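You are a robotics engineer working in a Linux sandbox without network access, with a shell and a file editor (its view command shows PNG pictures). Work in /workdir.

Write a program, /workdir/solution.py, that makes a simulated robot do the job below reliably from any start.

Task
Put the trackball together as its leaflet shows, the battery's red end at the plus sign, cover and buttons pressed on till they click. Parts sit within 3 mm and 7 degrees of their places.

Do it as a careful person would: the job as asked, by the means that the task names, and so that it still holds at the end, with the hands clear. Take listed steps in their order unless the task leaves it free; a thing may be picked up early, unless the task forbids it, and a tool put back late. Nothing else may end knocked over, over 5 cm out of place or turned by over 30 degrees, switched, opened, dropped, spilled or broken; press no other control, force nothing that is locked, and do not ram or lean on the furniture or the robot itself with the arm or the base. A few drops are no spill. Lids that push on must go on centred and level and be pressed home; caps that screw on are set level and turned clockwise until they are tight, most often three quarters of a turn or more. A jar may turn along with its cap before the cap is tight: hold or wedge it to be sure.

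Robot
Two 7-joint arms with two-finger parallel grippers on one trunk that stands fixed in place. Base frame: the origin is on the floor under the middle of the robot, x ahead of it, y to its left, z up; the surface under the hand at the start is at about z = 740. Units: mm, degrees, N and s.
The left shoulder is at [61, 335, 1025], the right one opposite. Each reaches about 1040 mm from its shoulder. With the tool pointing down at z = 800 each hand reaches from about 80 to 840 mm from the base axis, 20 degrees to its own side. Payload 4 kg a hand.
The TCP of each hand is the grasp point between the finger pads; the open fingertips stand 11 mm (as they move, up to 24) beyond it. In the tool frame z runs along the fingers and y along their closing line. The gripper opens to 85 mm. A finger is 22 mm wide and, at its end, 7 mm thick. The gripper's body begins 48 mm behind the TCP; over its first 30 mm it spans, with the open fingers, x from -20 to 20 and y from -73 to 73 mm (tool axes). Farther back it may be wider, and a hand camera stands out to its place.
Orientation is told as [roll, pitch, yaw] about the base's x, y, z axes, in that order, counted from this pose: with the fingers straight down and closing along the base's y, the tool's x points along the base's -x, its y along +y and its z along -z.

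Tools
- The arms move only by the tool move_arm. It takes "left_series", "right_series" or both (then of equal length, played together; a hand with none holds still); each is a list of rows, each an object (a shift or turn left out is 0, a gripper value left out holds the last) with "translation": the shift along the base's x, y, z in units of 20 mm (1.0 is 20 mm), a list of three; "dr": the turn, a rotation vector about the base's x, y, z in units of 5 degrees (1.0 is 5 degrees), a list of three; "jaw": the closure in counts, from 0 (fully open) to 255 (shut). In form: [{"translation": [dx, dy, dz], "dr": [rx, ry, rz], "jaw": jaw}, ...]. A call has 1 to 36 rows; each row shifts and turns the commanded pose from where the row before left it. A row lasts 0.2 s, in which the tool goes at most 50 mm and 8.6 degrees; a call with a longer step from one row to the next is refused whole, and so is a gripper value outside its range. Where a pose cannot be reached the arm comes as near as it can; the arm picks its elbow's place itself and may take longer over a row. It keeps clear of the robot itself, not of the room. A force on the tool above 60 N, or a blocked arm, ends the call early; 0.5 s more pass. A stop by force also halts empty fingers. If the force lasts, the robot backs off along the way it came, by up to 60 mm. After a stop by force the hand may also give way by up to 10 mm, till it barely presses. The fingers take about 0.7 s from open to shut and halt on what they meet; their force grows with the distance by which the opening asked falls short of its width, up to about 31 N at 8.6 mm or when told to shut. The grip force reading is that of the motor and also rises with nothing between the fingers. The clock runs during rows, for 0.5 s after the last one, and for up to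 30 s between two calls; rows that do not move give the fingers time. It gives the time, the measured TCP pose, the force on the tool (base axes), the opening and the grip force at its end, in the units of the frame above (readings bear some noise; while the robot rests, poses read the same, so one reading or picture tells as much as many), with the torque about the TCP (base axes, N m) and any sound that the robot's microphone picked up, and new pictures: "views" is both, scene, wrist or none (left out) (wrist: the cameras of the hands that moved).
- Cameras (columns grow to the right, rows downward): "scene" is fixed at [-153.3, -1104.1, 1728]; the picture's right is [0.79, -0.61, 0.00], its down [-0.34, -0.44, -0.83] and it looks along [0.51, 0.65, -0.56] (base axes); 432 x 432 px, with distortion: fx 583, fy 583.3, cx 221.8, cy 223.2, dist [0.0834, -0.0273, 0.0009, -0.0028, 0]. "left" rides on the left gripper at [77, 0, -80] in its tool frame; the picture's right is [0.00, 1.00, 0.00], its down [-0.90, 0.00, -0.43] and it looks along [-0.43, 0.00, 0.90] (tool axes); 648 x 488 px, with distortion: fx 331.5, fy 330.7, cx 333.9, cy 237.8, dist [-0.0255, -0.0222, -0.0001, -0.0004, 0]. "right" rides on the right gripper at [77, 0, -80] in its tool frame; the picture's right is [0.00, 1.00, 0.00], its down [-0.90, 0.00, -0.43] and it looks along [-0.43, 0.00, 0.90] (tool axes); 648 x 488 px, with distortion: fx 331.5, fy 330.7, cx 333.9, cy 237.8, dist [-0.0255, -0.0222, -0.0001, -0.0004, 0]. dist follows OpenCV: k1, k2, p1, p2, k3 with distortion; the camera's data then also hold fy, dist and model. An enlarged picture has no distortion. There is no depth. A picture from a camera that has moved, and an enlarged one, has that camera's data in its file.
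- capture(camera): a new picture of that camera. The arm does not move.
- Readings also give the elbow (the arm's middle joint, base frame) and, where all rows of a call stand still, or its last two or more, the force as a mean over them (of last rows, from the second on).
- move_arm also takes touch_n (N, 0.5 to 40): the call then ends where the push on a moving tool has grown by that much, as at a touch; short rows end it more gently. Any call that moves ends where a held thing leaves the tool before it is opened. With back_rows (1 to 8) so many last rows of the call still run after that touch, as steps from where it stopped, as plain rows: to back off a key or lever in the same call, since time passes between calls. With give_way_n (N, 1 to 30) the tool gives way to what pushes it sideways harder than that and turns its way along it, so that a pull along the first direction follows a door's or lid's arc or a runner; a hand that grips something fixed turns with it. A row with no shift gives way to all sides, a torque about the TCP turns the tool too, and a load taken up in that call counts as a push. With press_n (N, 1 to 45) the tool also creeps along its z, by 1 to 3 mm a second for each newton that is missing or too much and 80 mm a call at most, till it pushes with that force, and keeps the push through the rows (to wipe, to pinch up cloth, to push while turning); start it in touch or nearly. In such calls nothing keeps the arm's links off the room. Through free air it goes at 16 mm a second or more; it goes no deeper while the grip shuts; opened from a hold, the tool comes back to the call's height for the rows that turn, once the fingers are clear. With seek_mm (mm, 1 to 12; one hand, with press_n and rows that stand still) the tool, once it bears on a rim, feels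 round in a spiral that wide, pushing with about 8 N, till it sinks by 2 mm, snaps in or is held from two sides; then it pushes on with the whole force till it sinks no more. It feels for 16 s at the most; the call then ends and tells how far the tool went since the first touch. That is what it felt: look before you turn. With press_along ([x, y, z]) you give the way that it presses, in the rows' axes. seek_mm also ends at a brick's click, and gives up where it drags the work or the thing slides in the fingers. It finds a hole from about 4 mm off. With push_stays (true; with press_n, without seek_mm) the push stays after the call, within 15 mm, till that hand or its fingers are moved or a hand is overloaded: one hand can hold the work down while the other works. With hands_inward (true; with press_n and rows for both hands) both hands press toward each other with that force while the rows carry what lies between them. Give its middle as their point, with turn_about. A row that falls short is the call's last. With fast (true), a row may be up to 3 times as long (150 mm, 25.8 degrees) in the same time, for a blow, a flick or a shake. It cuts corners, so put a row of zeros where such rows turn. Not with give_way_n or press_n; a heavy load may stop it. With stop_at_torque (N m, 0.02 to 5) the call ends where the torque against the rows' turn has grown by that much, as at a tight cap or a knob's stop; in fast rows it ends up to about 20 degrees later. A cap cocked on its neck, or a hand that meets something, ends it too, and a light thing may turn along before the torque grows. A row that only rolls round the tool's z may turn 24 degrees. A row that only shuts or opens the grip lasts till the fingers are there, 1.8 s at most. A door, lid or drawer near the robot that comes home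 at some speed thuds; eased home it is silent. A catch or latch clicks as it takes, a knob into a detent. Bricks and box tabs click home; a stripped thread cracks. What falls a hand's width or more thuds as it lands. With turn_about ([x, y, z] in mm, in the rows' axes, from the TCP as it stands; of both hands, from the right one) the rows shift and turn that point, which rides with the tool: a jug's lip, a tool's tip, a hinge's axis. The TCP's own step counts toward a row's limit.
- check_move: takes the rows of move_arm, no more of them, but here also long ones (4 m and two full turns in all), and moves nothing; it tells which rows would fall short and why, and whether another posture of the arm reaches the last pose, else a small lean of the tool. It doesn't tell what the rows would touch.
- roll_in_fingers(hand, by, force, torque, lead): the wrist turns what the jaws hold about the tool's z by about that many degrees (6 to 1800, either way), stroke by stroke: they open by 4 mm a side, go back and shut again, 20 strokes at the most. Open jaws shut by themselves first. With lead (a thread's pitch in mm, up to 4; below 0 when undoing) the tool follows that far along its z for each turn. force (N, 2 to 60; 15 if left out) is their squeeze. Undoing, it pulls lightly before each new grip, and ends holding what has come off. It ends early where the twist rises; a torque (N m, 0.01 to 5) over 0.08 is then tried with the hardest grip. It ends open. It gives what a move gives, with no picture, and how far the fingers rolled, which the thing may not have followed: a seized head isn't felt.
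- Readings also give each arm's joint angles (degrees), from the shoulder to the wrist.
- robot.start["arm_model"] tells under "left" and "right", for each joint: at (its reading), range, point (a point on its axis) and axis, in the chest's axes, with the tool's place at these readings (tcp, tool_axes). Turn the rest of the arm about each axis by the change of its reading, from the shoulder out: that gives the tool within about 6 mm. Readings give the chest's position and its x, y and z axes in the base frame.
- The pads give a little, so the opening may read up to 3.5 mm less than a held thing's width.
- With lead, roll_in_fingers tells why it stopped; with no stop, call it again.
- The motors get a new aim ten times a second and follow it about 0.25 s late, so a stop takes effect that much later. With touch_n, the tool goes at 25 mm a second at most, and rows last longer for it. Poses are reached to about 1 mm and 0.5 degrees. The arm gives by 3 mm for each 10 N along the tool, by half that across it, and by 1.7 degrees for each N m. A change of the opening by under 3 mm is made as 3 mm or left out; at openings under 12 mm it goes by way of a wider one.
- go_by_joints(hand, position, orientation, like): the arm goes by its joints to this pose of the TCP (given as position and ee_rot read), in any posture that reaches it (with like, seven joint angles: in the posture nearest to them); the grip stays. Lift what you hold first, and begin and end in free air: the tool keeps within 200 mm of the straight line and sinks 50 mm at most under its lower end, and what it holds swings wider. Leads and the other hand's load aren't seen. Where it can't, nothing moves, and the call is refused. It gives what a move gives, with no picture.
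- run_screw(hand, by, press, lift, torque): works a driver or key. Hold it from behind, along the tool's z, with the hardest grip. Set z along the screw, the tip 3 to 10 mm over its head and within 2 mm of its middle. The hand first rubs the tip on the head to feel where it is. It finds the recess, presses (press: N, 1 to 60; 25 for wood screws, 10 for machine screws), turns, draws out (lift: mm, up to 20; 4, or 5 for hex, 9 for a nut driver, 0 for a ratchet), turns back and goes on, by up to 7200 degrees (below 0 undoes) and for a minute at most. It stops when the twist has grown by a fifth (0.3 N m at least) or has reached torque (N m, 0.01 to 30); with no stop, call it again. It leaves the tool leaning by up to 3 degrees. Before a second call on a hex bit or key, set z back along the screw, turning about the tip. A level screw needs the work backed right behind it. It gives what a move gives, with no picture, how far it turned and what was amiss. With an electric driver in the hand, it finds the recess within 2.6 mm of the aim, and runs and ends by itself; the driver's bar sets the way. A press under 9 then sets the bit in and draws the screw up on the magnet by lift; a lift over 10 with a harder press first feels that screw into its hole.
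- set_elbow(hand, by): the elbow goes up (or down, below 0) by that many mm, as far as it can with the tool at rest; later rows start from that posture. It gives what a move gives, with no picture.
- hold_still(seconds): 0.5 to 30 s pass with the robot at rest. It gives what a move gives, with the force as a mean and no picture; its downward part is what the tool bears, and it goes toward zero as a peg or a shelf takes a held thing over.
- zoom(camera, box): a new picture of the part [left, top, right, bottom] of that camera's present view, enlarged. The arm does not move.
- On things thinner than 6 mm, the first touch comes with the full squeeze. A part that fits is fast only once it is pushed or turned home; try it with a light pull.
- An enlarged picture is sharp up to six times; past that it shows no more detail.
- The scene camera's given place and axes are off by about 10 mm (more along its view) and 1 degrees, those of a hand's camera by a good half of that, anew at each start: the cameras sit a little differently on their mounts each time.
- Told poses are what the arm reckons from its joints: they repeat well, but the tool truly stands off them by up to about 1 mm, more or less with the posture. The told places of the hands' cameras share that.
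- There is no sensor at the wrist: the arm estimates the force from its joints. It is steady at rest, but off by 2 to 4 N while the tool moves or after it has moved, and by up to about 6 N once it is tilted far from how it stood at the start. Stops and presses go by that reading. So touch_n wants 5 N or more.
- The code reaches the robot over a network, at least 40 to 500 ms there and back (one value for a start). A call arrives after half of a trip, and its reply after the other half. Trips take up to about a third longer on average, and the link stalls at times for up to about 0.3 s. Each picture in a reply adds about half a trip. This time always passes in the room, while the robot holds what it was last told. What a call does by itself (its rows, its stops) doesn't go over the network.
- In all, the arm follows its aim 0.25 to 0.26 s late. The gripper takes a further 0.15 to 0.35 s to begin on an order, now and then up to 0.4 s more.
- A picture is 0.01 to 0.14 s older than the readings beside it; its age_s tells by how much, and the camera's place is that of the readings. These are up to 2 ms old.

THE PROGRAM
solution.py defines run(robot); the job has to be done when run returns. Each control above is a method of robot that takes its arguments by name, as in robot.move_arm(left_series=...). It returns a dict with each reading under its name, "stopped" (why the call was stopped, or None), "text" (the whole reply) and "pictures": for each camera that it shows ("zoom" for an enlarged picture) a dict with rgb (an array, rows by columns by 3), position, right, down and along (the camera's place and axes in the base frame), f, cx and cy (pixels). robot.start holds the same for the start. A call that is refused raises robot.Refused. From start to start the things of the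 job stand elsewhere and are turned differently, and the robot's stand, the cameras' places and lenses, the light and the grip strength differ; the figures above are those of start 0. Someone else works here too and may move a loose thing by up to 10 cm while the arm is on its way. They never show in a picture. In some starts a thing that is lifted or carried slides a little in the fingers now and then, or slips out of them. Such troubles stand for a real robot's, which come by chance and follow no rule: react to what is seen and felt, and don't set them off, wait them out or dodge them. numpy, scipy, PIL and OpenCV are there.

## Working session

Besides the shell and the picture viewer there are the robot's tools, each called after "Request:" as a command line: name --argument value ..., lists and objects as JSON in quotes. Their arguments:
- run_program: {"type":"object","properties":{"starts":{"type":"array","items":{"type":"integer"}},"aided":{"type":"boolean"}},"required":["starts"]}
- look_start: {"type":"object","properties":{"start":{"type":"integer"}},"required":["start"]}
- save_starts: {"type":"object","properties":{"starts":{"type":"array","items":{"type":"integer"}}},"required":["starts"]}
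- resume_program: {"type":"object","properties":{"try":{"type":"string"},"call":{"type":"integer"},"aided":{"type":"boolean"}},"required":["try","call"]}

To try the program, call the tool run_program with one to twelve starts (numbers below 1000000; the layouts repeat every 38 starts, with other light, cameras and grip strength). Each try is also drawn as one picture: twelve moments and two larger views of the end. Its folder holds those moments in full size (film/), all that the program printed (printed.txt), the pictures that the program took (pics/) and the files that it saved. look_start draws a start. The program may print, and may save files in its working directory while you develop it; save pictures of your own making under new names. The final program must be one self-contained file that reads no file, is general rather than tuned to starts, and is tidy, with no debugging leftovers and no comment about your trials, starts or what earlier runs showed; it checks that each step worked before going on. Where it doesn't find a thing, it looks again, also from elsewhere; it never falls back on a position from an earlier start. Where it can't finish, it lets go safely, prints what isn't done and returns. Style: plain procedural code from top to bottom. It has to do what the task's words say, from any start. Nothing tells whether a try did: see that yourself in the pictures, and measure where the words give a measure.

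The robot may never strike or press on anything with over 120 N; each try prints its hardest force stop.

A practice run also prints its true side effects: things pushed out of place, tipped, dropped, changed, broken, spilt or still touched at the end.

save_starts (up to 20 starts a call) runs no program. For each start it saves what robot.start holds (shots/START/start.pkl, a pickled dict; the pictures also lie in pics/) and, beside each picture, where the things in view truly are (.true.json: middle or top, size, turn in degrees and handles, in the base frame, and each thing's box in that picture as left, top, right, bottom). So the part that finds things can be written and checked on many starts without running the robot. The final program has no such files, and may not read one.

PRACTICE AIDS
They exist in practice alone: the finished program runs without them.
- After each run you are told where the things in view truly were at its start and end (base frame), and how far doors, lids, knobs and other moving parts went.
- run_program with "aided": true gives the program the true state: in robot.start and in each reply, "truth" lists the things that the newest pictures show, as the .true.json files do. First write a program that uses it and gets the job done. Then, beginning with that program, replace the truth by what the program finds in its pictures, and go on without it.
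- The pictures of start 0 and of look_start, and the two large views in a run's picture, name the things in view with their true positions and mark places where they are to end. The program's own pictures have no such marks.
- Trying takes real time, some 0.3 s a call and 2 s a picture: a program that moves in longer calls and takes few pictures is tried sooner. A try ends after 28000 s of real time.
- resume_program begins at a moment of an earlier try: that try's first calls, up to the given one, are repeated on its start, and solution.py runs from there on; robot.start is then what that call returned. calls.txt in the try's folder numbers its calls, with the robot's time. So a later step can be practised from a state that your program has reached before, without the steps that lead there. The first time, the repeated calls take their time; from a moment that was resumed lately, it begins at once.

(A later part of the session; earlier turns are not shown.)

```bash
cd /workdir/dev && cat a_geom.py b_shapes.py
```

```text
import functools
import itertools
import math

import cv2
import numpy as np
from scipy.ndimage import gaussian_filter
from scipy.spatial import ConvexHull
from scipy.spatial.transform import Rotation

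# ---------------------------------------------------------------------------
# Poses are 4 x 4 matrices, in mm and degrees.
# ---------------------------------------------------------------------------


def shift(x=0.0, y=0.0, z=0.0):
    pose = np.eye(4)
    pose[:3, 3] = x, y, z
    return pose


def turn(x=0.0, y=0.0, z=0.0):
    """A pose that only turns, by this rotation vector."""
    pose = np.eye(4)
    pose[:3, :3] = Rotation.from_rotvec([x, y, z], degrees=True).as_matrix()
    return pose


def nudge(pose, step):
    """Shifts a pose by step[:3] and turns it about its own origin by step[3:], in its parent's axes."""
    out = turn(*step[3:]) @ pose
    out[:3, 3] = pose[:3, 3] + step[:3]
    return out


def inverse(pose):
    return np.linalg.inv(pose)


def apply(pose, points):
    return np.asarray(points, float) @ pose[:3, :3].T + pose[:3, 3]


def step_between(start, end):
    """The step for which nudge(start, step) is end."""
    spin = Rotation.from_matrix(end[:3, :3] @ start[:3, :3].T).as_rotvec(degrees=True)
    return np.r_[end[:3, 3] - start[:3, 3], spin]


def heading(pose):
    return math.degrees(math.atan2(pose[1, 0], pose[0, 0]))


def norm(vector):
    return float(np.linalg.norm(vector))


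def unit(vectors):
    return vectors / (np.linalg.norm(vectors, axis=-1, keepdims=True) + 1e-12)


# ---------------------------------------------------------------------------
# Shapes: convex solids, and points along their edges to look for in pictures.
# ---------------------------------------------------------------------------


def rounded(length, width, radius=0.0, x=0.0, y=0.0, steps=6):
    """The corners of a rectangle with rounded corners."""
    corners = []
    for quarter, (sx, sy) in enumerate([(1, 1), (-1, 1), (-1, -1), (1, -1)]):
        for angle in np.radians(90 * quarter + np.linspace(0, 90, steps + 1 if radius else 1)):
            corners.append([x + sx * (length / 2 - radius) + radius * math.cos(angle),
                            y + sy * (width / 2 - radius) + radius * math.sin(angle)])
    return np.array(corners)


def circle(radius, x=0.0, y=0.0, steps=36):
    angles = np.arange(steps) * 2 * math.pi / steps
    return np.c_[x + radius * np.cos(angles), y + radius * np.sin(angles)]


def layers(*outlines):
    """Stacks (outline, height) pairs into a cloud of corners."""
    return np.vstack([np.c_[outline, np.full(len(outline), z)] for outline, z in outlines])


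def box(x0, x1, y0, y1, z0, z1):
    return np.array([[x, y, z] for x in (x0, x1) for y in (y0, y1) for z in (z0, z1)], float)


def edge_points(a, b, face1, face2, spacing):
    count = max(1, round(norm(b - a) / spacing))
    return [np.r_[a + (b - a) * (k + 0.5) / count, unit(b - a), face1, face2] for k in range(count)]


def solid(corners, tone=None, spacing=2.0):
    """The convex hull of the corners. With a tone, its outline is looked for in pictures."""
    hull = ConvexHull(corners)
    edges = []
    for face, neighbours in enumerate(hull.neighbors if tone else []):
        for k, other in enumerate(neighbours):
            normal, other_normal = hull.equations[face, :3], hull.equations[other, :3]
            if other > face and normal @ other_normal < 0.99999:
                a, b = corners[np.delete(hull.simplices[face], k)]
                edges += edge_points(a, b, normal, other_normal, spacing)
    return {"corners": corners[hull.vertices], "planes": np.unique(hull.equations.round(5), axis=0),
            "edges": np.reshape(edges, (-1, 12)), "tone": tone}


def marking(outline, z, tone, spacing=1.5, hole=False):
    """The border of a flat patch that faces up, or of a hole in one; the outline runs anticlockwise."""
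    corners = layers((outline, z))
    up = np.array([0.0, 0.0, 1.0])
    edges = []
    for a, b in zip(corners, np.roll(corners, -1, axis=0)):
        outward = unit(np.cross(b - a, up)) * (-1 if hole else 1)
        edges += edge_points(a, b, up, unit(0.01 * outward - up), spacing)
    return {"edges": np.array(edges), "tone": tone}


def placed(pieces, pose):
    """The pieces of a shape, carried to a pose."""
    out, back = [], inverse(pose)
    for piece in pieces:
        edges = (piece["edges"].reshape(-1, 3) @ pose[:3, :3].T).reshape(-1, 12)
        edges[:, :3] += pose[:3, 3]
        out.append({"edges": edges, "tone": piece["tone"]})
        if "planes" in piece:
            out[-1].update(corners=apply(pose, piece["corners"]), planes=piece["planes"] @ back)
    return out


def solids_of(pieces):
    return [piece for piece in pieces if "planes" in piece]


def rays_hit(pieces, starts, ends, margin=0.0):
    """Which of the segments pass through one of the solids, grown by the margin."""
    starts, ends = np.broadcast_arrays(starts, ends)
    hit = np.zeros(len(starts), bool)
    for piece in solids_of(pieces):
        normals, offsets = piece["planes"][:, :3], piece["planes"][:, 3] - margin
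        a, b = starts @ normals.T + offsets, ends @ normals.T + offsets
        crossing = a / np.where(abs(a - b) < 1e-9, 1e-9, a - b)
        enter = np.where(a > 0, np.where(b > 0, 2.0, crossing), 0.0).max(axis=1, initial=0.0)
        leave = np.where((a <= 0) & (b > 0), crossing, 1.0).min(axis=1, initial=1.0)
        hit |= enter < leave
    return hit


# ---------------------------------------------------------------------------
# The trackball's parts and the gripper. A part's frame lies in the middle of
# its underside, x along its length; that of battery and ball lies in their centre.
# ---------------------------------------------------------------------------

TABLE = 740.0
BAY, WELL = -43.0, 26.15  # where the battery bay and the ball's well lie along the base's y


def base_shape():
    a, b = 4.65, 1.12
    cross = np.array([[a, -b], [a, b], [b, b], [b, a], [-b, a], [-b, b], [-a, b], [-a, -b], [-b, -b], [-b, -a], [b, -a], [b, -b]])
    plate = rounded(127, 135, 15)
    pieces = [solid(layers((plate, 1.2), (plate, 9), (rounded(125, 133, 14), 10)), "grey", 4.0),
              marking(cross + [46.4, -42.4], 10.1, "light", 1.3), marking(rounded(4.5, 24.9, 0, 30.5, BAY), 27, "red", 2.5)]
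    for side in (1, -1):
        pin, point = circle(2, 17.05 * side, WELL, 10), circle(0.75, 17.05 * side, WELL, 10)
        pieces += [solid(layers((pin, 10), (pin, 15.6), (point, 17.8)), "light", 2.5),
                   solid(box(26 * side, 33 * side, BAY - 12.5, BAY + 12.5, 10, 26.9)),
                   solid(box(41.7 * side, 52.7 * side, 6.3, 38.3, 10, 20))]
        pieces += [solid(box(18 * side, 22 * side, BAY + 8 * k, BAY + 12 * k, 10, 20)) for k in (1, -1)]
    for angle in (45, 135, 225, 315):
        pieces += [solid(apply(shift(y=WELL) @ turn(z=angle), box(inner, 31, -4, 4, 10, top)))
                   for inner, top in ((22, 21), (27, 29))]
    return pieces


def sensor_shape():
    return [solid(box(-21.85, 21.85, -11.9, 11.9, 0.3, 1.8), "green"), solid(box(-9, 9, -11.9, 11.9, 1.8, 10), "dark"),
            marking(circle(3, steps=12), 10, "red"),
            *[marking(circle(2.75, x, 0, 12), 1.8, "green", hole=True) for x in (17, -17)]]


def battery_shape():
    return [solid(layers((circle(7.1, steps=32), start), (circle(7.1, steps=32), end))[:, [2, 0, 1]], tone)
            for start, end, tone in ((-24.9, 11, "blue"), (11, 23.2, "red"))]


def cup_shape():
    wall = circle(26.15, steps=48)
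    return [solid(layers((wall, 0), (wall, 15.5), (circle(25.65, steps=48), 16)), "white", 4.0),
            marking(circle(23), 16, "light", 4.0, hole=True),
            *placed([marking(circle(14), 0, "white", 4.0, hole=True)], turn(x=180))]


def cover_shape():
    rim = rounded(77.7, 37.5, 8)
    return [solid(layers((rim, 19), (rim, 22), (rounded(73.7, 33.5, 6), 24)), "green", 2.5),
            solid(box(-36.5, 36.5, -16.75, 16.75, 0, 19), "green", 2.5)]


def button_shape():
    rim, face = rounded(51.3, 19.5, 5), rounded(48.3, 16.5, 3.5)
    return [solid(layers((face, 10), (rim, 11.5), (rim, 20.5), (face, 22)), "orange"),
            solid(box(-13, 13, -2, 2, 0, 10), "dark")]


def ball_shape():
    k = np.arange(400) + 0.5
    height, around = 1 - 2 * k / len(k), k * math.pi * (3 - math.sqrt(5))
    across = np.sqrt(1 - height ** 2)
    return [solid(21.6 * np.c_[across * np.cos(around), across * np.sin(around), height], "red", 6.0)]


def leaflet_shape():
    """The leaflet and its prop, with room to spare at the sides; its frame lies in the middle of its foot."""
    return [solid(np.vstack([box(0, 193, -240, 240, -1, 0), box(153, 160, -240, 240, 264, 265)]))]


SHAPES = {"base": base_shape(), "sensor": sensor_shape(), "battery": battery_shape(), "cup": cup_shape(),
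          "cover": cover_shape(), "button": button_shape(), "ball": ball_shape(), "leaflet": leaflet_shape()}
CRADLE = [solid(box(-20, 20, -16, 16, -11, -3))]  # what a raised battery lies in, in the battery's frame

# Where each kind of part belongs in the base's frame, and in how many turns about its own z it is the same.
SEATS = {"sensor": [shift(0, WELL, 10)], "battery": [shift(0, BAY, 17)], "cup": [shift(0, WELL, 21)],
         "cover": [shift(0, BAY, 11)], "button": [shift(x, 22.3, 12) @ turn(z=90) for x in (47.1, -47.1)],
         "ball": [shift(0, WELL, 42)]}
SYMMETRY = {"sensor": 2, "battery": 1, "cup": 24, "cover": 2, "button": 2, "ball": 24}


def fingertip(width):
    """How far the fingertips stand beyond the TCP at this opening."""
    return math.sqrt(57.5 ** 2 - (width / 2 - 5.7) ** 2) - 33


@functools.lru_cache(maxsize=None)
def visible_pads(width):
    """The finger pads as the camera sees them, and the links that hide their rear ends."""
    tip, inner = fingertip(width), width / 2
    outline = rounded(21.6, 75, 4.5, 0, tip - 37.2, 3)
    outline[:, 1] = np.maximum(outline[:, 1], tip - 37.2)
    pad = layers((outline, inner + 0.1), (outline, inner + 6.8))[:, [0, 2, 1]]
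    links = [solid(box(-8, 8, inner + 7, inner + 14, tip - 60, tip - 8) * [1, side, 1]) for side in (1, -1)]
    return [solid(pad * [1, side, 1], "dark") for side in (1, -1)], links + [solid(box(-20, 20, -70, 70, -90, tip - 38))]


@functools.lru_cache(maxsize=None)
def finger_shape(width):
    """Pads, their links and the palm, in the tool's frame."""
    tip, inner = fingertip(width), width / 2
    knuckle = box(-14, 14, inner + 2, inner + 32, tip - 48, tip - 38)
    crank = 0.68 - 0.8 * width / 85
    span, level = 37.6 + 31.7 * math.cos(crank), 31.7 * math.sin(crank) - 83.5
    finger = [(box(-11, 11, inner, inner + 7.5, tip - 37.5, tip), 2.0),
              (np.vstack([box(-7.5, 7.5, inner + 6, inner + 13.5, tip - 20, tip - 6.5), knuckle]), 3.0),
              (np.vstack([knuckle, box(-14, 14, 0, span, level - 8, level + 6), box(-20, 20, 0, 36, -78, -48)]), 8.0)]
    return [solid(corners * [1, side, 1], "dark", spacing) for corners, spacing in finger for side in (1, -1)]


@functools.lru_cache(maxsize=None)
def hand_shape(width):
    """The fingers, with the gripper's body, its camera and the wrist."""
    body = [box(-54, 40, -45, 45, -130, -78), box(66, 100, -22, 22, -125, -81), box(-47, 84, -47, 47, -330, -125)]
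    return finger_shape(width) + [solid(corners, "dark", 15.0) for corners in body]
```

```bash
cd /workdir/dev && cat c_see.py d_move.py
```

```text
# ---------------------------------------------------------------------------
# Pictures, and fitting shapes to the edges in them
# ---------------------------------------------------------------------------

CAMERA_ON_TOOL = shift(77, 0, -80) @ turn(y=-25.5) @ turn(z=90)

# For each tone: two ways to weigh log red, green and blue, of which one falls by about 1 or more
# on the way out of a thing of that colour.
TONES = {"dark": [[-2.4, -2.4, 0.8]] * 2, "light": [[1.2, 1.2, 1.6]] * 2, "white": [[-8, 0, 10], [0, 0, 2]],
         "red": [[4, -4, 0]] * 2, "orange": [[5, -2.5, -2.5], [6, -8, 2]], "green": [[-6.7, 6.7, 0]] * 2,
         "blue": [[-3.3, 0, 3.3]] * 2, "grey": [[-4, -1, 4.5]] * 2}
STILL_COLOURED = {"red": 4.0, "orange": 5.3, "green": 1.5, "blue": 0.4}  # above this level the colour has not ended


def log_light(colours):
    """The logarithm of pixel values, with the highlights, which the camera squeezes, drawn out again."""
    return np.log(colours + 130 * (np.maximum(colours - 170, 0) / 85) ** 2.3 + 8)


def make_view(picture, hand, width):
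    """A hand camera's picture, with the told poses of camera and tool and the opening of the fingers."""
    camera = np.eye(4)
    axes = np.array([picture["right"], picture["down"], picture["along"]], float).T
    camera[:3, :3] = Rotation.from_matrix(axes).as_matrix()
    camera[:3, 3] = picture["position"]
    return {"hand": hand, "rgb": np.ascontiguousarray(picture["rgb"]), "width": width,
            "tool": camera @ inverse(CAMERA_ON_TOOL),
            "focal": np.array([picture["f"], picture.get("fy", picture["f"])], float),
            "centre": np.array([picture["cx"], picture["cy"]], float),
            "dist": np.array(picture.get("dist", np.zeros(5)), float)}


def camera_pose(view, mounts):
    return view["tool"] @ nudge(CAMERA_ON_TOOL, mounts[view["hand"]])


def project(view, points):
    """Pixels of points that are given in the camera's frame."""
    flat = np.clip(points[..., :2] / np.maximum(points[..., 2:], 1.0), -1.4, 1.4)
    x, y = flat[..., 0], flat[..., 1]
    k1, k2, p1, p2, k3 = view["dist"]
    r2 = x * x + y * y
    gain = 1 + r2 * (k1 + r2 * (k2 + r2 * k3))
    bent = np.stack([x * gain + 2 * p1 * x * y + p2 * (r2 + 2 * x * x),
                     y * gain + 2 * p2 * x * y + p1 * (r2 + 2 * y * y)], axis=-1)
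    return bent * view["focal"] + view["centre"]


def in_picture(view, pixels, border=2.0):
    height, width = view["rgb"].shape[:2]
    return ((pixels >= border) & (pixels <= [width - 1 - border, height - 1 - border])).all(axis=-1)


def sample(image, pixels):
    """The image's values at a two-dimensional array of pixels."""
    pixels = pixels.astype(np.float32)
    return cv2.remap(image, pixels[..., 0], pixels[..., 1], cv2.INTER_LINEAR, borderMode=cv2.BORDER_REPLICATE)


def outline_in_view(view, camera, pieces, pose, blockers):
    """The points of a thing's outline that a view shows: place, pixel, outward normal, px per mm and tone."""
    eye = apply(inverse(pose), camera[:3, 3])
    to_camera = inverse(camera) @ pose
    edges, tones, on_solid = [np.zeros((0, 12))], [], []
    for piece in pieces:
        towards = eye - piece["edges"][:, :3]
        facing = [(piece["edges"][:, k:k + 3] * towards).sum(axis=1) > 0 for k in (6, 9)]
        edges.append(piece["edges"][facing[0] != facing[1] if "planes" in piece else facing[0]])
        tones += [piece["tone"]] * len(edges[-1])
        on_solid += ["planes" in piece] * len(edges[-1])
    edges, tones, on_solid = np.vstack(edges), np.array(tones, str), np.array(on_solid, bool)
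    points, towards = edges[:, :3], unit(eye - edges[:, :3])
    outward = unit(np.cross(edges[:, 3:6], towards))
    outward *= np.sign((outward * (edges[:, 6:9] + edges[:, 9:12])).sum(axis=1))[:, None]
    local = apply(to_camera, points)
    pixels = project(view, local)
    along = project(view, apply(to_camera, points + 0.1 * edges[:, 3:6])) - pixels
    normals = unit(np.c_[along[:, 1], -along[:, 0]])
    normals *= np.sign(((project(view, apply(to_camera, points + outward)) - pixels) * normals).sum(axis=1))[:, None]
    scale = view["focal"][0] / np.maximum(local[:, 2], 1.0)
    keep = in_picture(view, pixels, 4.0) & (local[:, 2] > 30) & (np.linalg.norm(along, axis=1) > 0.03 * scale)
    beside = points + 0.5 * outward
    for piece in solids_of(pieces):
        same = (on_solid & (tones == piece["tone"]))[keep, None]
        keep[keep] = ~rays_hit([piece], (beside + towards * 0.6)[keep] - 80 * same * towards[keep], eye, -0.1)
    keep[keep] = ~rays_hit(blockers, apply(pose, points + 2.0 * towards)[keep], camera[:3, 3], 0.7)
    return {"points": points[keep], "pixels": pixels[keep], "normals": normals[keep], "scale": scale[keep],
            "tones": tones[keep]}


def find_edges(view, outline, reach):
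    """Looks along each outline normal, up to reach mm, for the step in its tone.

    Gives offsets (px), weights, and whether there is light enough to see an edge.
    """
    count = len(outline["pixels"])
    if not count:
        return np.zeros(0), np.zeros(0), np.zeros(0, bool)
    if "smooth" not in view:
        view["smooth"] = cv2.GaussianBlur(view["rgb"].astype(np.float32), (0, 0), 0.7)
    half = 12
    spacing = np.maximum(reach * outline["scale"] / half, 0.45)
    along = np.arange(-half - 4, half + 5) * spacing[:, None]
    normals = outline["normals"]
    line = outline["pixels"][:, None] + along[..., None] * normals[:, None]
    tangent = (np.c_[-normals[:, 1], normals[:, 0]] * np.clip(0.3 * outline["scale"], 0.5, 2.0)[:, None])[:, None]
    colours = np.mean([sample(view["smooth"], line + k * tangent) for k in (-2, -1, 0, 1, 2)], axis=0)
    level = np.einsum("nkc,nwc->nkw", log_light(colours), np.array([TONES[tone] for tone in outline["tones"]]))
    before, beyond = (level[:, :-8] + level[:, 1:-7] + level[:, 2:-6]) / 3, (level[:, 6:-2] + level[:, 7:-1] + level[:, 8:]) / 3
    ended = level[:, 8:, :1] < np.array([STILL_COLOURED.get(tone, np.inf) for tone in outline["tones"]])[:, None, None]
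    drop = (before - beyond) * ended
    merit = (np.minimum(drop, 4) + 0.8 * (level[:, 3:-5] - level[:, 5:-3]) * ended).max(axis=2)
    distance = abs(along[:, 4:-4]) / np.maximum(reach * outline["scale"], 2.0)[:, None]
    best = np.argmax(np.where(distance <= 1, merit * (1 - 0.3 * distance ** 2), -9), axis=1)
    rows = np.arange(count)
    # The edge lies where the light is half way between those of its two sides.
    window = colours[rows[:, None], best[:, None] + np.arange(9)] ** 2.2
    inside, outside = window[:, :2].mean(axis=1), window[:, -2:].mean(axis=1)
    contrast = inside - outside
    share = ((window - outside[:, None]) * contrast[:, None]).sum(axis=2) / ((contrast ** 2).sum(axis=1) + 1e-6)[:, None]
    offsets = (best - half + np.clip(share, 0, 1).sum(axis=1) - 4.5) * spacing
    return offsets, np.clip(drop[rows, best].max(axis=1) - 0.6, 0, 1), colours[:, half:-half].max(axis=(1, 2)) > 25


def fit(terms, start, sigma, reaches):
    """Finds the parameters that lay outlines onto the edges in pictures.

    A term is (view, pieces, poses, blockers), where poses(parameters) gives the camera's and the thing's pose.
    Gives the parameters, and for each term the number of outline points in view and of those that lie on an edge.
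    """
    start, sigma = np.array(start, float), np.array(sigma, float)
    params, counts = start.copy(), []
    for reach in reaches:
        slopes, misses, weights, lights, scales = [], [], [], [], []
        for view, pieces, poses, blockers in terms:
            camera, pose = poses(params)
            outline = outline_in_view(view, camera, pieces, pose, blockers)
            offsets, found, lit = find_edges(view, outline, reach)
            columns = []
            for delta in np.eye(len(params)) * 0.01:
                camera, pose = poses(params + delta)
                moved = project(view, apply(inverse(camera) @ pose, outline["points"])) - outline["pixels"]
                columns.append((moved * outline["normals"]).sum(axis=1) / outline["scale"] / 0.01)
            slopes.append(np.array(columns).T * sigma)
            misses.append(offsets / outline["scale"])
            weights.append(found)
            scales.append(outline["scale"])
            lights.append(lit)
        slopes, misses, weights, scales = np.vstack(slopes), *map(np.concatenate, (misses, weights, scales))
        noise = np.maximum(0.15 + 0.35 / scales, 0.2 * reach)
        step = np.zeros(len(params))
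        for slack in (4.0, 2.5, 1.5, 1.0, 1.0):
            trust = weights / (1 + ((misses - slopes @ step) / (slack * noise)) ** 2) ** 2 / (2 * noise) ** 2
            stiffness = slopes.T @ (slopes * trust[:, None]) + np.eye(len(params))
            step = np.linalg.solve(stiffness, slopes.T @ (trust * misses) - (params - start) / sigma)
        params = params + step * sigma
        on_edge = (weights > 0.2) & (abs(misses - slopes @ step) < 2 * noise)
        parts = np.split(on_edge, np.cumsum([len(lit) for lit in lights])[:-1])
        counts = [(int((part | lit).sum()), int(part.sum())) for part, lit in zip(parts, lights)]
    return params, np.array(counts)


# ---------------------------------------------------------------------------
# Moving the arms
# ---------------------------------------------------------------------------

SIDE = {"left": 1, "right": -1}
DOWN = turn(y=180)


def tool_at(x, y, z, yaw=0.0, pitch=0.0, roll=0.0):
    return shift(x, y, z) @ turn(z=yaw) @ turn(y=pitch) @ turn(x=roll) @ DOWN


def angles_of(tool):
    """Yaw, pitch and roll of a tool pose."""
    return Rotation.from_matrix((tool @ DOWN)[:3, :3]).as_euler("ZYX", degrees=True)


def raised(pose, by):
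    return shift(z=by) @ pose


def wrapped(angle):
    return (angle + 180) % 360 - 180


def postures(hand, tools):
    """Joint angles for a stack of tool poses with the elbow up, and the wrist's distance from the shoulder."""
    side = SIDE[hand]
    span = tools[:, :3, 3] - 309.5 * tools[:, :3, 2] - [60, 330 * side, 1025]
    stretch = np.linalg.norm(span, axis=1, keepdims=True)
    line = span / stretch
    forward = np.minimum((421 ** 2 - 314.5 ** 2 + stretch ** 2) / (2 * stretch), 420.9)
    elbow = forward * line + np.sqrt(421 ** 2 - forward ** 2) * unit([0, 0, 1] - line * line[:, 2:])
    upper, lower, pointing = unit(elbow), unit(span - elbow), tools[:, :3, 2]
    elbow_axis, wrist_axis = unit(np.cross([0, 0, 1], line)), unit(np.cross(lower, pointing))

    def angle(a, b, axis):
        return np.degrees(np.arctan2((np.cross(a, b) * axis).sum(axis=1), (a * b).sum(axis=1)))

    joints = np.c_[-side * np.degrees(np.arctan2(line[:, 1], line[:, 0])), np.degrees(np.arccos(upper[:, 2])),
                   np.zeros(len(tools)), angle(upper, lower, elbow_axis), side * angle(elbow_axis, wrist_axis, lower),
                   angle(lower, pointing, wrist_axis), side * angle(wrist_axis, -tools[:, :3, 1], pointing)]
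    return joints, stretch[:, 0]


def strain(hand, tools):
    """How near each tool pose is to the arm's limits: 0 is at ease, over 1 is out of reach."""
    joints, stretch = postures(hand, np.asarray(tools))
    return np.max([np.zeros(len(joints)), (stretch - 700) / 30, (abs(joints[:, 6]) - 150) / 20,
                   (joints[:, 5] - 100) / 13, (30 - joints[:, 5]) / 16, (joints[:, 3] - 125) / 15,
                   (abs(joints[:, 4]) - 120) / 40], axis=0)


def path_between(start, end, laps=0, stride=40.0):
    """Tool poses on the straight way between two, with this many extra turns about the upright."""
    first, last = np.r_[start[:3, 3], angles_of(start)], np.r_[end[:3, 3], angles_of(end)]
    change = last - first
    change[3] = wrapped(change[3]) + 360 * laps
    count = max(1, math.ceil(max(norm(change[:3]) / stride, abs(change[3:]).sum() / 8.0)))
    return [tool_at(*(first + change * (k + 1) / count)) for k in range(count)]


def drawn_in(hand, tool):
    """The pose, drawn toward the shoulder as far as it lies out of reach."""
    span = tool[:3, 3] - 309.5 * tool[:3, 2] - [60, 330 * SIDE[hand], 1025]
    excess = max(0.0, norm(span[:2]) - math.sqrt(max(730 ** 2 - span[2] ** 2, 0)))
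    return shift(*(-unit(span[:2]) * excess)) @ tool


def way_round(hand, start, end, last_joint, stride):
    """The path between two tool poses on which the wrist neither winds up nor straightens; if need be, by way of upright."""
    options = []
    for laps, upright in itertools.product((0, 1, -1), (False, True)):
        first, last = [tool_at(*pose[:3, 3], angles_of(pose)[0]) if upright else pose for pose in (start, end)]
        path = path_between(start, first) * upright + path_between(first, last, laps, stride) + path_between(last, end) * upright
        path = [drawn_in(hand, tool) for tool in path]
        joints = postures(hand, np.array(path))[0]
        wound = abs(np.unwrap(np.r_[last_joint, joints[:, 6]], period=360)[-1]) - 176
        straightened = min(joints[0, 5], joints[-1, 5], 30) - 3 - joints[:, 5].min()
        options.append((max(wound, 0) + max(straightened, 0), len(path), path))
    return min(options, key=lambda option: option[:2])[2]


def command(job, name, **arguments):
    """Calls one of the robot's controls and keeps its readings."""
    reply = getattr(job["robot"], name)(**arguments)
    job["readings"].update({key: value for key, value in reply.items() if key != "pictures"})
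    job["clicks"] += any(sound in str(reply.get("heard")) for sound in ("snap", "click"))
    note_reply(job, name, arguments, reply)
    return reply


def read_tool(job, hand):
    roll, pitch, yaw = job["readings"][hand + "_ee_rot"]
    return tool_at(*job["readings"][hand + "_position"], yaw, pitch, roll)


def tool_pose(job, hand):
    """Where the tool is, in the frame in which its camera's last picture was told."""
    return nudge(read_tool(job, hand), job["offsets"][hand])


def opening(job, hand):
    return float(job["readings"][hand + "_grip_width"])


def jaw_counts(width):
    return int(round(np.interp(width, [0, 8.8, 18.4, 31.2, 45.1, 58.3, 72.5, 85.2], [255, 230, 200, 160, 120, 80, 40, 0])))


def follow(job, hand, path, width=None, **options):
    """Takes the tool through a list of poses. Gives the last reply; its "stopped" tells of an early end."""
    rows = []
    for start, end in zip([tool_pose(job, hand)] + path, path):
        step = step_between(start, end)
        rows.append({"translation": (step[:3] / 20).tolist(), "dr": (step[3:] / 5).tolist()})
        if width is not None:
            rows[-1]["jaw"] = jaw_counts(width)
    for first in range(0, len(rows), 36):
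        reply = command(job, "move_arm", **{hand + "_series": rows[first:first + 36]}, **options)
        if reply["stopped"] or norm(step_between(path[:first + 36][-1], tool_pose(job, hand))) > 8:
            break
    return reply


def move_to(job, hand, tool, stride=25.0, width=None, **options):
    return follow(job, hand, path_between(tool_pose(job, hand), tool, 0, stride), width, **options)


def set_fingers(job, hand, width):
    return command(job, "move_arm", **{hand + "_series": [{"jaw": jaw_counts(width)}, {}]})


def look(job, hand, target=None, radius=60.0):
    """A picture from a hand's camera: all of its view, or enlarged around a point."""
    if target is None:
        picture = command(job, "capture", camera=hand)["pictures"][hand]
    else:
        whole = make_view(job["robot"].start["pictures"][hand], hand, 0.0)
        whole["tool"] = tool_pose(job, hand)
        local = apply(inverse(camera_pose(whole, job["mounts"])), target)
        size = np.array(whole["rgb"].shape[1::-1], float)
        half = size * np.clip(radius * whole["focal"][0] / max(local[2], 50) / size[1], 0.1, 0.5)
        middle = np.clip(project(whole, local), half, size - half)
        window = [int(edge) for edge in np.r_[middle - half, middle + half]]
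        picture = command(job, "zoom", camera=hand, box=window)["pictures"]["zoom"]
    view = make_view(picture, hand, opening(job, hand))
    view["tool"][:3, 3] -= job["biases"][hand]
    job["offsets"][hand] = step_between(read_tool(job, hand), view["tool"])
    note_view(job, view)
    return view


def aimed_at(target, distance, yaw, pitch):
    """The tool pose from which the camera looks straight at a point."""
    tool = tool_at(0, 0, 0, yaw, pitch)
    camera = tool @ CAMERA_ON_TOOL
    return shift(*(target - distance * camera[:3, 2] - camera[:3, 3])) @ tool
```

```bash
cd /workdir/dev && cat e_find.py
```

```text
# ---------------------------------------------------------------------------
# Finding things on the table
# ---------------------------------------------------------------------------

CELL, MAP_CORNER, MAP_SIZE = 2.0, np.array([320.0, -560.0]), (300, 560)
VOXEL = np.array([CELL, CELL, 4.0])

# For each kind of thing: its colour, the height of its coloured top, that top's outline, and a hole in it.
LOOKS = {"base": ("dark", 10, rounded(128, 136, 15), None),
         "sensor": ("green", 2, rounded(44, 24), rounded(18, 24)),
         "battery": ("blue", 9, rounded(36, 14), None),
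         "cup": ("pale", 10, circle(26), circle(12)),
         "cover": ("teal", 18, rounded(78, 38, 8), None),
         "button": ("orange", 20, rounded(52, 20, 5), None),
         "ball": ("red", 24, circle(22), None)}

# The ways in which each kind of thing can rest on the table, about the middle of its coloured top.
ON_SIDE = {"sensor": shift(0, 5, 12) @ turn(x=90), "cup": shift(0, 8, 26) @ turn(x=90),
           "cover": shift(0, 12, 18) @ turn(x=90), "button": shift(0, 16, 10) @ turn(x=90)}
UPSIDE_DOWN = {kind: shift(z=height) @ turn(x=180) for kind, height in (("sensor", 10), ("cup", 16), ("cover", 24), ("button", 22))}
RESTS = {"base": [turn(z=angle) for angle in (0, 90, 180, 270)],
         "sensor": [shift()],
         "battery": [shift(7, 0, 7), turn(z=180) @ shift(7, 0, 7)],
         "cup": [shift(), UPSIDE_DOWN["cup"]],
         "cover": [shift(), ON_SIDE["cover"], turn(z=180) @ ON_SIDE["cover"], UPSIDE_DOWN["cover"]],
         "button": [shift(), shift(z=7), ON_SIDE["button"], turn(z=180) @ ON_SIDE["button"], UPSIDE_DOWN["button"]],
         "ball": [shift(z=22)]}
# How far a thing's lowest point is above the table: on the table, and in its cradle, holder or stand.
SUPPORTS = {"sensor": [0.3], "battery": [0, 4], "cup": [0], "cover": [0], "button": [0, 7], "ball": [0.3, 4.3]}


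def ramp(values, low, high):
    return np.clip((values - low) / (high - low), 0, 1)


def colours_of(view):
    """For each colour, how much each pixel has it. The table's wood sets the white balance."""
    if "colours" not in view:
        smooth = cv2.GaussianBlur(view["rgb"].astype(np.float32), (0, 0), 1.0)
        red, green, blue = np.moveaxis(log_light(smooth), 2, 0)
        u, v = red - green, blue - green
        wood = (abs(u - 0.24) < 0.12) & (abs(v + 0.52) < 0.16) & (green > 4.2)
        if wood.mean() > 0.05:
            u, v = u - np.median(u[wood]) + 0.24, v - np.median(v[wood]) - 0.52
        neutral = ramp(v - 0.5 * u, -0.58, -0.4) * ramp(abs(u - 0.1), 0.45, 0.3)
        orange_in_glare = ramp(u + 0.6 * v, 0.06, 0.18) * ramp(u, 1.0, 0.85) * ramp(v, -0.2, -0.35)
        view["colours"] = {"red": ramp(u, 0.9, 1.3) * ramp(v, -0.8, -0.6),
                           "orange": np.maximum(ramp(u, 0.56, 0.72) * ramp(v, -0.55, -0.75), orange_in_glare),
                           "teal": ramp(u, -0.1, -0.4) * ramp(v, -0.45, -0.3),
                           "green": ramp(u, 0.05, -0.25) * ramp(v, -0.2, -0.4),
                           "blue": ramp(v - u, -0.1, 0.2) * ramp(v, -0.15, 0.05),
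                           "pale": neutral * ramp(green, 3.8, 4.3), "dark": neutral * ramp(green, 4.8, 4.4),
                           "wood": ramp(np.hypot(u - 0.24, 0.7 * (v + 0.5)), 0.15, 0.07)}
    return view["colours"]


def covered_by(job, view, solids):
    """The pixels of a view that the solids cover, and a few around them."""
    mask = np.zeros(view["rgb"].shape[:2], np.uint8)
    to_camera = inverse(camera_pose(view, job["mounts"]))
    for piece in solids:
        cv2.fillConvexPoly(mask, cv2.convexHull(project(view, apply(to_camera, piece["corners"])).astype(np.int32)), 1)
    return cv2.dilate(mask, np.ones((9, 9)))


def from_above(job, view, image, height):
    """An image of a view laid onto the table's map at a height, and the cells that the view shows."""
    hidden = covered_by(job, view, placed(finger_shape(round(view["width"])), view["tool"]))
    cells = np.stack([*np.meshgrid(*map(np.arange, MAP_SIZE), indexing="ij"), np.zeros(MAP_SIZE)], axis=-1)
    local = apply(inverse(camera_pose(view, job["mounts"])), cells * CELL + [*MAP_CORNER, TABLE + height])
    pixels = project(view, local)
    shown = in_picture(view, pixels) & (local[..., 2] > 30) & (sample(hidden, pixels) == 0)
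    return sample(image.astype(np.float32), pixels), shown


def colour_map(job, views, colour, height):
    layers_seen = [from_above(job, view, colours_of(view)[colour], height) for view in views]
    total = sum(values * shown for values, shown in layers_seen)
    return (total / np.maximum(sum(shown * 1.0 for _, shown in layers_seen), 1)).astype(np.float32)


def stamp(outline, angle, radius):
    """A turned outline, filled, on a square of map cells."""
    image = np.zeros((2 * radius + 1,) * 2, np.uint8)
    corners = apply(turn(z=angle), layers((outline, 0)))[:, 1::-1] / CELL + radius
    return cv2.fillConvexPoly(image, (corners * 16).astype(np.int32), 1, shift=4)


def best_matches(image, kernels, count, apart):
    """The best places of turned kernels on a map: (response, pose on the table) for each."""
    responses = np.array([cv2.filter2D(image, -1, kernel, borderType=cv2.BORDER_CONSTANT) for kernel in kernels.values()])
    best, matches = responses.max(axis=0), []
    for _ in range(count):
        row, column = np.unravel_index(best.argmax(), best.shape)
        angle = list(kernels)[responses[:, row, column].argmax()]
        matches.append((float(best[row, column]), shift(*(MAP_CORNER + [row * CELL, column * CELL]), TABLE) @ turn(z=angle)))
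        cv2.circle(best, (int(column), int(row)), round(apart / CELL), -1.0, -1)
    return matches


def patches_like(job, kind, views, height):
    """Where the views show, at a height, a patch with the colour and outline of a kind of thing."""
    colour, _, outline, hole = LOOKS[kind]
    radius, kernels = round(np.linalg.norm(outline, axis=1).max() / CELL) + 8, {}
    for angle in [0] if kind in ("cup", "ball") else range(0, 180, 10):
        whole = stamp(outline, angle, radius)
        inside = whole if hole is None else whole * (1 - stamp(hole, angle, radius))
        around = cv2.dilate(whole, np.ones((3, 3)), iterations=5) - whole
        kernels[angle] = (inside / inside.sum() - around / around.sum()).astype(np.float32)
    matches = best_matches(colour_map(job, views, colour, height), kernels, 8, 0.9 * np.ptp(outline[:, 1]))
    return [(response, pose) for response, pose in matches if response > max(0.15, 0.3 * matches[0][0]) and in_reach(job, pose)]


def in_reach(job, pose):
    """Whether a part could be here: not on the leaflet, and not far from where the parts were at first."""
    if any(np.all(abs(apply(inverse(foot), pose[:3, 3])[:2] - [150, 0]) < [150, 210]) for foot in job["leaflets"]):
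        return False
    return job["work area"] is None or cv2.pointPolygonTest(job["work area"], pose[:2, 3], True) > -160


def find_leaflet(job, views):
    """The pose of the leaflet's foot, where pale card begins behind the bare table, as a list of one or none."""
    strips = [rounded(12, 400, 0, x) for x in (6, -6)]
    kernels = {angle: (stamp(strips[0], angle, 102) - 1.0 * stamp(strips[1], angle, 102)).astype(np.float32) / 1200
               for angle in range(-12, 13, 3)}
    response, pose = best_matches(colour_map(job, views, "pale", 2), kernels, 1, 1)[0]
    return [pose] if response > 0.15 else []


def refine(job, pieces, pose, views, sigma, reaches, others=()):
    """Lays a shape onto the views. Gives its pose, and the share and number of outline points that lie on edges."""
    terms = []
    for view in sorted(views, key=lambda view: norm(view["tool"][:3, 3] - pose[:3, 3])):
        camera = camera_pose(view, job["mounts"])
        if len(terms) < 7 and in_picture(view, project(view, apply(inverse(camera) @ pose, pieces[0]["corners"]))).any():
            terms.append((view, pieces, lambda step, camera=camera: (camera, nudge(pose, step)),
                          placed(finger_shape(round(view["width"])), view["tool"]) + list(others)))
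    if not terms:
        return pose, 1.0, 0
    step, counts = fit(terms, np.zeros(6), sigma, reaches)
    in_view, on_edge = counts.sum(axis=0)
    return nudge(pose, step), on_edge / in_view if in_view else 1.0, on_edge


def resting_guesses(job, kind, views):
    """For each patch that looks like a kind of thing: its response, and the poses in which the thing may rest there."""
    return [(response, [patch @ rest for rest in RESTS[kind]]) for response, patch in patches_like(job, kind, views, LOOKS[kind][1])]


def probes(kind):
    """Points in the coloured solid of a part and just outside it, about its middle, with weights for and against."""
    piece, middle, hole = solids_of(SHAPES[kind])[0], middle_of(kind, shift()), LOOKS[kind][3]
    points = middle + np.random.default_rng(0).uniform(-1, 1, (6000, 3)) * (np.ptp(piece["corners"], axis=0) / 2 + 8)
    depth = (points @ piece["planes"][:, :3].T + piece["planes"][:, 3]).max(axis=1)
    if hole is not None:
        depth[np.all(abs(points[:, :2]) < hole.max(axis=0), axis=1) & (depth < 0)] = 1
    inside, outside = points[depth < 0][:80], points[(depth > 2) & (depth < 8)][:120]
    return np.vstack([inside, outside]) - middle, np.r_[np.ones(len(inside)) / len(inside), -np.ones(len(outside)) / len(outside)]


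def best_fillings(kind, space, cell):
    """How well a part can fill the coloured space around one of its cells, and the poses in which it does so best."""
    points, weights = probes(kind)
    turns = Rotation.random(1 if kind == "ball" else 400, random_state=0).as_matrix()
    turned, middles = points @ turns.transpose(0, 2, 1) / VOXEL, np.tile(np.array(cell, float), (len(turns), 1))
    for stride in (6, 4, 2):
        steps = np.array(list(itertools.product((-stride, 0, stride), repeat=3))) / VOXEL
        cells = [np.moveaxis(turned + (middles + step + 0.5)[:, None], 2, 0).astype(int) for step in steps]
        scores = np.array([space.take(np.ravel_multi_index(index, space.shape, mode="clip")) @ weights for index in cells])
        middles += steps[scores.argmax(axis=0)]
    poses = []
    for k in np.argsort(-scores.max(axis=0))[:10]:
        pose = shift(*(middles[k] * VOXEL + [*MAP_CORNER, TABLE]))
        pose[:3, :3] = turns[k]
        poses.append(pose @ shift(*-middle_of(kind, shift())))
    return max(float(scores.max()), 0.01), poses


def tumbled_guesses(job, kind, views):
    """The same for a part that has fallen, and may lie at any angle, also on other things."""
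    space = np.stack([colour_map(job, views, LOOKS[kind][0], height) for height in np.arange(16) * VOXEL[2]], axis=-1)
    blobs = gaussian_filter(space, 5 / VOXEL) - gaussian_filter(space, [28, 28, 5] / VOXEL)
    cells = [((patch[:2, 3] - MAP_CORNER) / CELL).astype(int) for response, patch in best_matches(blobs.max(axis=2), {0: np.ones((1, 1))}, 30, 30)
             if response > 0.12 and in_reach(job, patch)]
    guesses = [best_fillings(kind, space, [*cell, blobs[tuple(cell)].argmax()]) for cell in cells[:12]]
    return sorted(guesses, key=lambda guess: -guess[0])[:5]


def candidates(job, pieces, guesses, views, loose, others=(), flips=()):
    """The best fit for each patch as (response, share, count, pose). Loose tells how far height and tilt may be off."""
    def best_of(starts):
        rough = [refine(job, pieces, start, views, [6, 6, loose, 2 * loose, 2 * loose, 8], [8, 5], others)[0] for start in starts]
        fits = [refine(job, pieces, pose, views, [3, 3, 3 * loose, 6 * loose, 6 * loose, 5], [3, 2, 1.5, 1.5], others) for pose in rough]
        return max(fits, key=lambda result: result[1] * min(result[2], 40) * result[2] ** 0.25)

    found = []
    for response, starts in guesses:
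        pose, share, count = best_of(starts)
        if flips:
            pose, share, count = best_of([pose] + [pose @ flip for flip in flips])
        note("  candidate", pose[:3, 3], pose[2, :3], share, count, response) if share > 0.4 else None
        if count >= 20:
            found.append((response, share, count, pose))
    return sorted(found, key=lambda candidate: -candidate[0] * candidate[1] ** 2)


def find_base(job, views):
    """The base's pose, or None."""
    found = candidates(job, assembly(job), resting_guesses(job, "base", views), views, 0.01)
    return next((pose for _, share, _, pose in found if share > 0.35), None)


def doubt(job, kind, count, pose):
    """What speaks against a fit: few outline points, a place far off or in the air, or a close look that found nothing there."""
    middle = middle_of(kind, pose)
    far = max(norm(middle[:2] - job["base"][:2, 3]) - 330, 0)
    afloat = lowest(SHAPES[kind], pose) > TABLE + 16 and not on_base(job, pose)
    vain = sum(other == kind and norm(middle - place) < 30 for other, place in job["vain looks"])
    return 8 / count + far / 1000 + 0.25 * afloat + 0.1 * vain


def find_parts(job, kind, wanted, views):
    """The poses of up to so many loose parts of a kind."""
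    taken = [middle_of(kind, job["base"] @ pose) for other, pose in job["fitted"] if other == kind]
    others, poses = placed(assembly(job), job["base"]), []
    found = candidates(job, SHAPES[kind], [(0.8, [seat]) for seat in free_seats(job, kind)], views, 1.0, others)
    for guesses, loose, flips, least in ((resting_guesses, 1.0, [], 0.65), (tumbled_guesses, 5.0, flips_of(kind), 0.48)):
        if len(poses) < wanted:
            found += candidates(job, SHAPES[kind], guesses(job, kind, views), views, loose, others, flips)
        rated = [(share - doubt(job, kind, count, pose), response, pose) for response, share, count, pose in found]
        for trust, _, pose in sorted(rated, key=lambda entry: -entry[0] * math.sqrt(entry[1])):
            if trust > least and all(norm(middle_of(kind, pose) - other) > 17 for other in taken):
                poses.append(plain(kind, pose) if on_base(job, pose) else settled(kind, pose, 3.5))
                taken.append(middle_of(kind, pose))
    return poses[:wanted]


def middle_of(kind, pose):
    return apply(pose, solids_of(SHAPES[kind])[0]["corners"].mean(axis=0))


def flips_of(kind):
    """The turns about a part's middle after which its outline is much the same."""
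    middle = middle_of(kind, shift())
    return [shift(*middle) @ flip @ shift(*-middle) for flip in (turn(y=180), turn(x=90), turn(x=-90), turn(x=30), turn(x=-30))]


def lowest(pieces, pose):
    return min(apply(pose, piece["corners"])[:, 2].min() for piece in solids_of(pieces))


def plain(kind, pose):
    """The pose without the turns that make no difference to a ball or a battery."""
    if kind == "ball":
        return shift(*pose[:3, 3])
    if kind == "battery":
        return shift(*pose[:3, 3]) @ turn(z=heading(pose)) @ turn(y=-math.degrees(math.asin(np.clip(pose[2, 0], -1, 1))))
    return pose


def settled(kind, pose, slack):
    """The pose set level, if it nearly is, and onto what bears it, if it is within the slack of that."""
    pose = plain(kind, pose)
    axis = max(np.vstack([pose[:3, :3].T, -pose[:3, :3].T]), key=lambda direction: direction[2])
    if axis[2] > math.cos(math.radians(8)):
        middle = middle_of(kind, pose)
        pose = shift(*middle) @ turn(*np.degrees(np.cross(axis, [0, 0, 1]))) @ shift(*-middle) @ pose
    gaps = lowest(SHAPES[kind], pose) - TABLE - np.array(SUPPORTS[kind])
    gap = gaps[abs(gaps).argmin()]
    return raised(pose, -gap) if abs(gap) < slack or gaps[0] < 0 else pose


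def assembly(job):
    """The base with the parts that are fitted to it."""
    return SHAPES["base"] + [piece for kind, pose in job["fitted"] for piece in placed(SHAPES[kind], pose)]


def free_seats(job, kind):
    return [job["base"] @ seat for seat in SEATS[kind]
            if not any(other == kind and norm(seat[:3, 3] - pose[:3, 3]) < 9 for other, pose in job["fitted"])]


def on_base(job, pose):
    return bool(np.all(abs((inverse(job["base"]) @ pose)[:2, 3]) < 75))


def surroundings(job, but=None):
    """The solids of all known things, but for one loose part."""
    pieces = placed(assembly(job), job["base"]) + [piece for foot in job["leaflets"] for piece in placed(SHAPES["leaflet"], foot)]
    for part in job["loose"]:
        if part is not but:
            pieces += placed(SHAPES[part["kind"]], part["pose"])
        if part["kind"] == "battery" and 2 < part["pose"][2, 3] - TABLE - 7 < 6.5:
            pieces += placed(CRADLE, part["pose"])
    return solids_of(pieces)


def seen_through(job, views, masks, height):
    """The cells of the table's map at a height that some view shows within its mask, or that no view shows."""
    free, unseen = np.zeros(MAP_SIZE, np.uint8), np.ones(MAP_SIZE, np.uint8)
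    for view, mask in zip(views, masks):
        values, shown = from_above(job, view, mask, height)
        free |= shown & (values > 0.5)
        unseen &= ~shown
    return cv2.morphologyEx(free | unseen, cv2.MORPH_OPEN, np.ones((3, 3)))


def map_clutter(job, views):
    """For each cell of the table's map, how far it is from any unknown thing: on the table, and 30 mm above it."""
    low = seen_through(job, views, [colours_of(view)["wood"] for view in views], 0.0)
    for pieces, pose in [(SHAPES["base"], job["base"])] + [(SHAPES[part["kind"]], part["pose"]) for part in job["loose"]]:
        corners = np.vstack([apply(pose, piece["corners"]) for piece in solids_of(pieces)])
        outline = cv2.convexHull(((corners[:, :2] - MAP_CORNER) / CELL)[:, ::-1].round().astype(np.int32))
        cv2.polylines(cv2.fillConvexPoly(low, outline, 1), [outline], True, 1, 5)
    known = surroundings(dict(job, leaflets=[]))
    masks = [colours_of(view)["wood"] + colours_of(view)["pale"] + covered_by(job, view, known) for view in views]
    return [cv2.distanceTransform(cv2.morphologyEx(free, cv2.MORPH_CLOSE, np.ones((4, 4))), cv2.DIST_L2, 5) * CELL
            for free in (low, seen_through(job, views, masks, 30.0))]


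def room_at(room, points):
    cells = np.clip(((points[:, :2] - MAP_CORNER) / CELL).round().astype(int), 0, np.array(MAP_SIZE) - 1)
    return room[cells[:, 0], cells[:, 1]]
```

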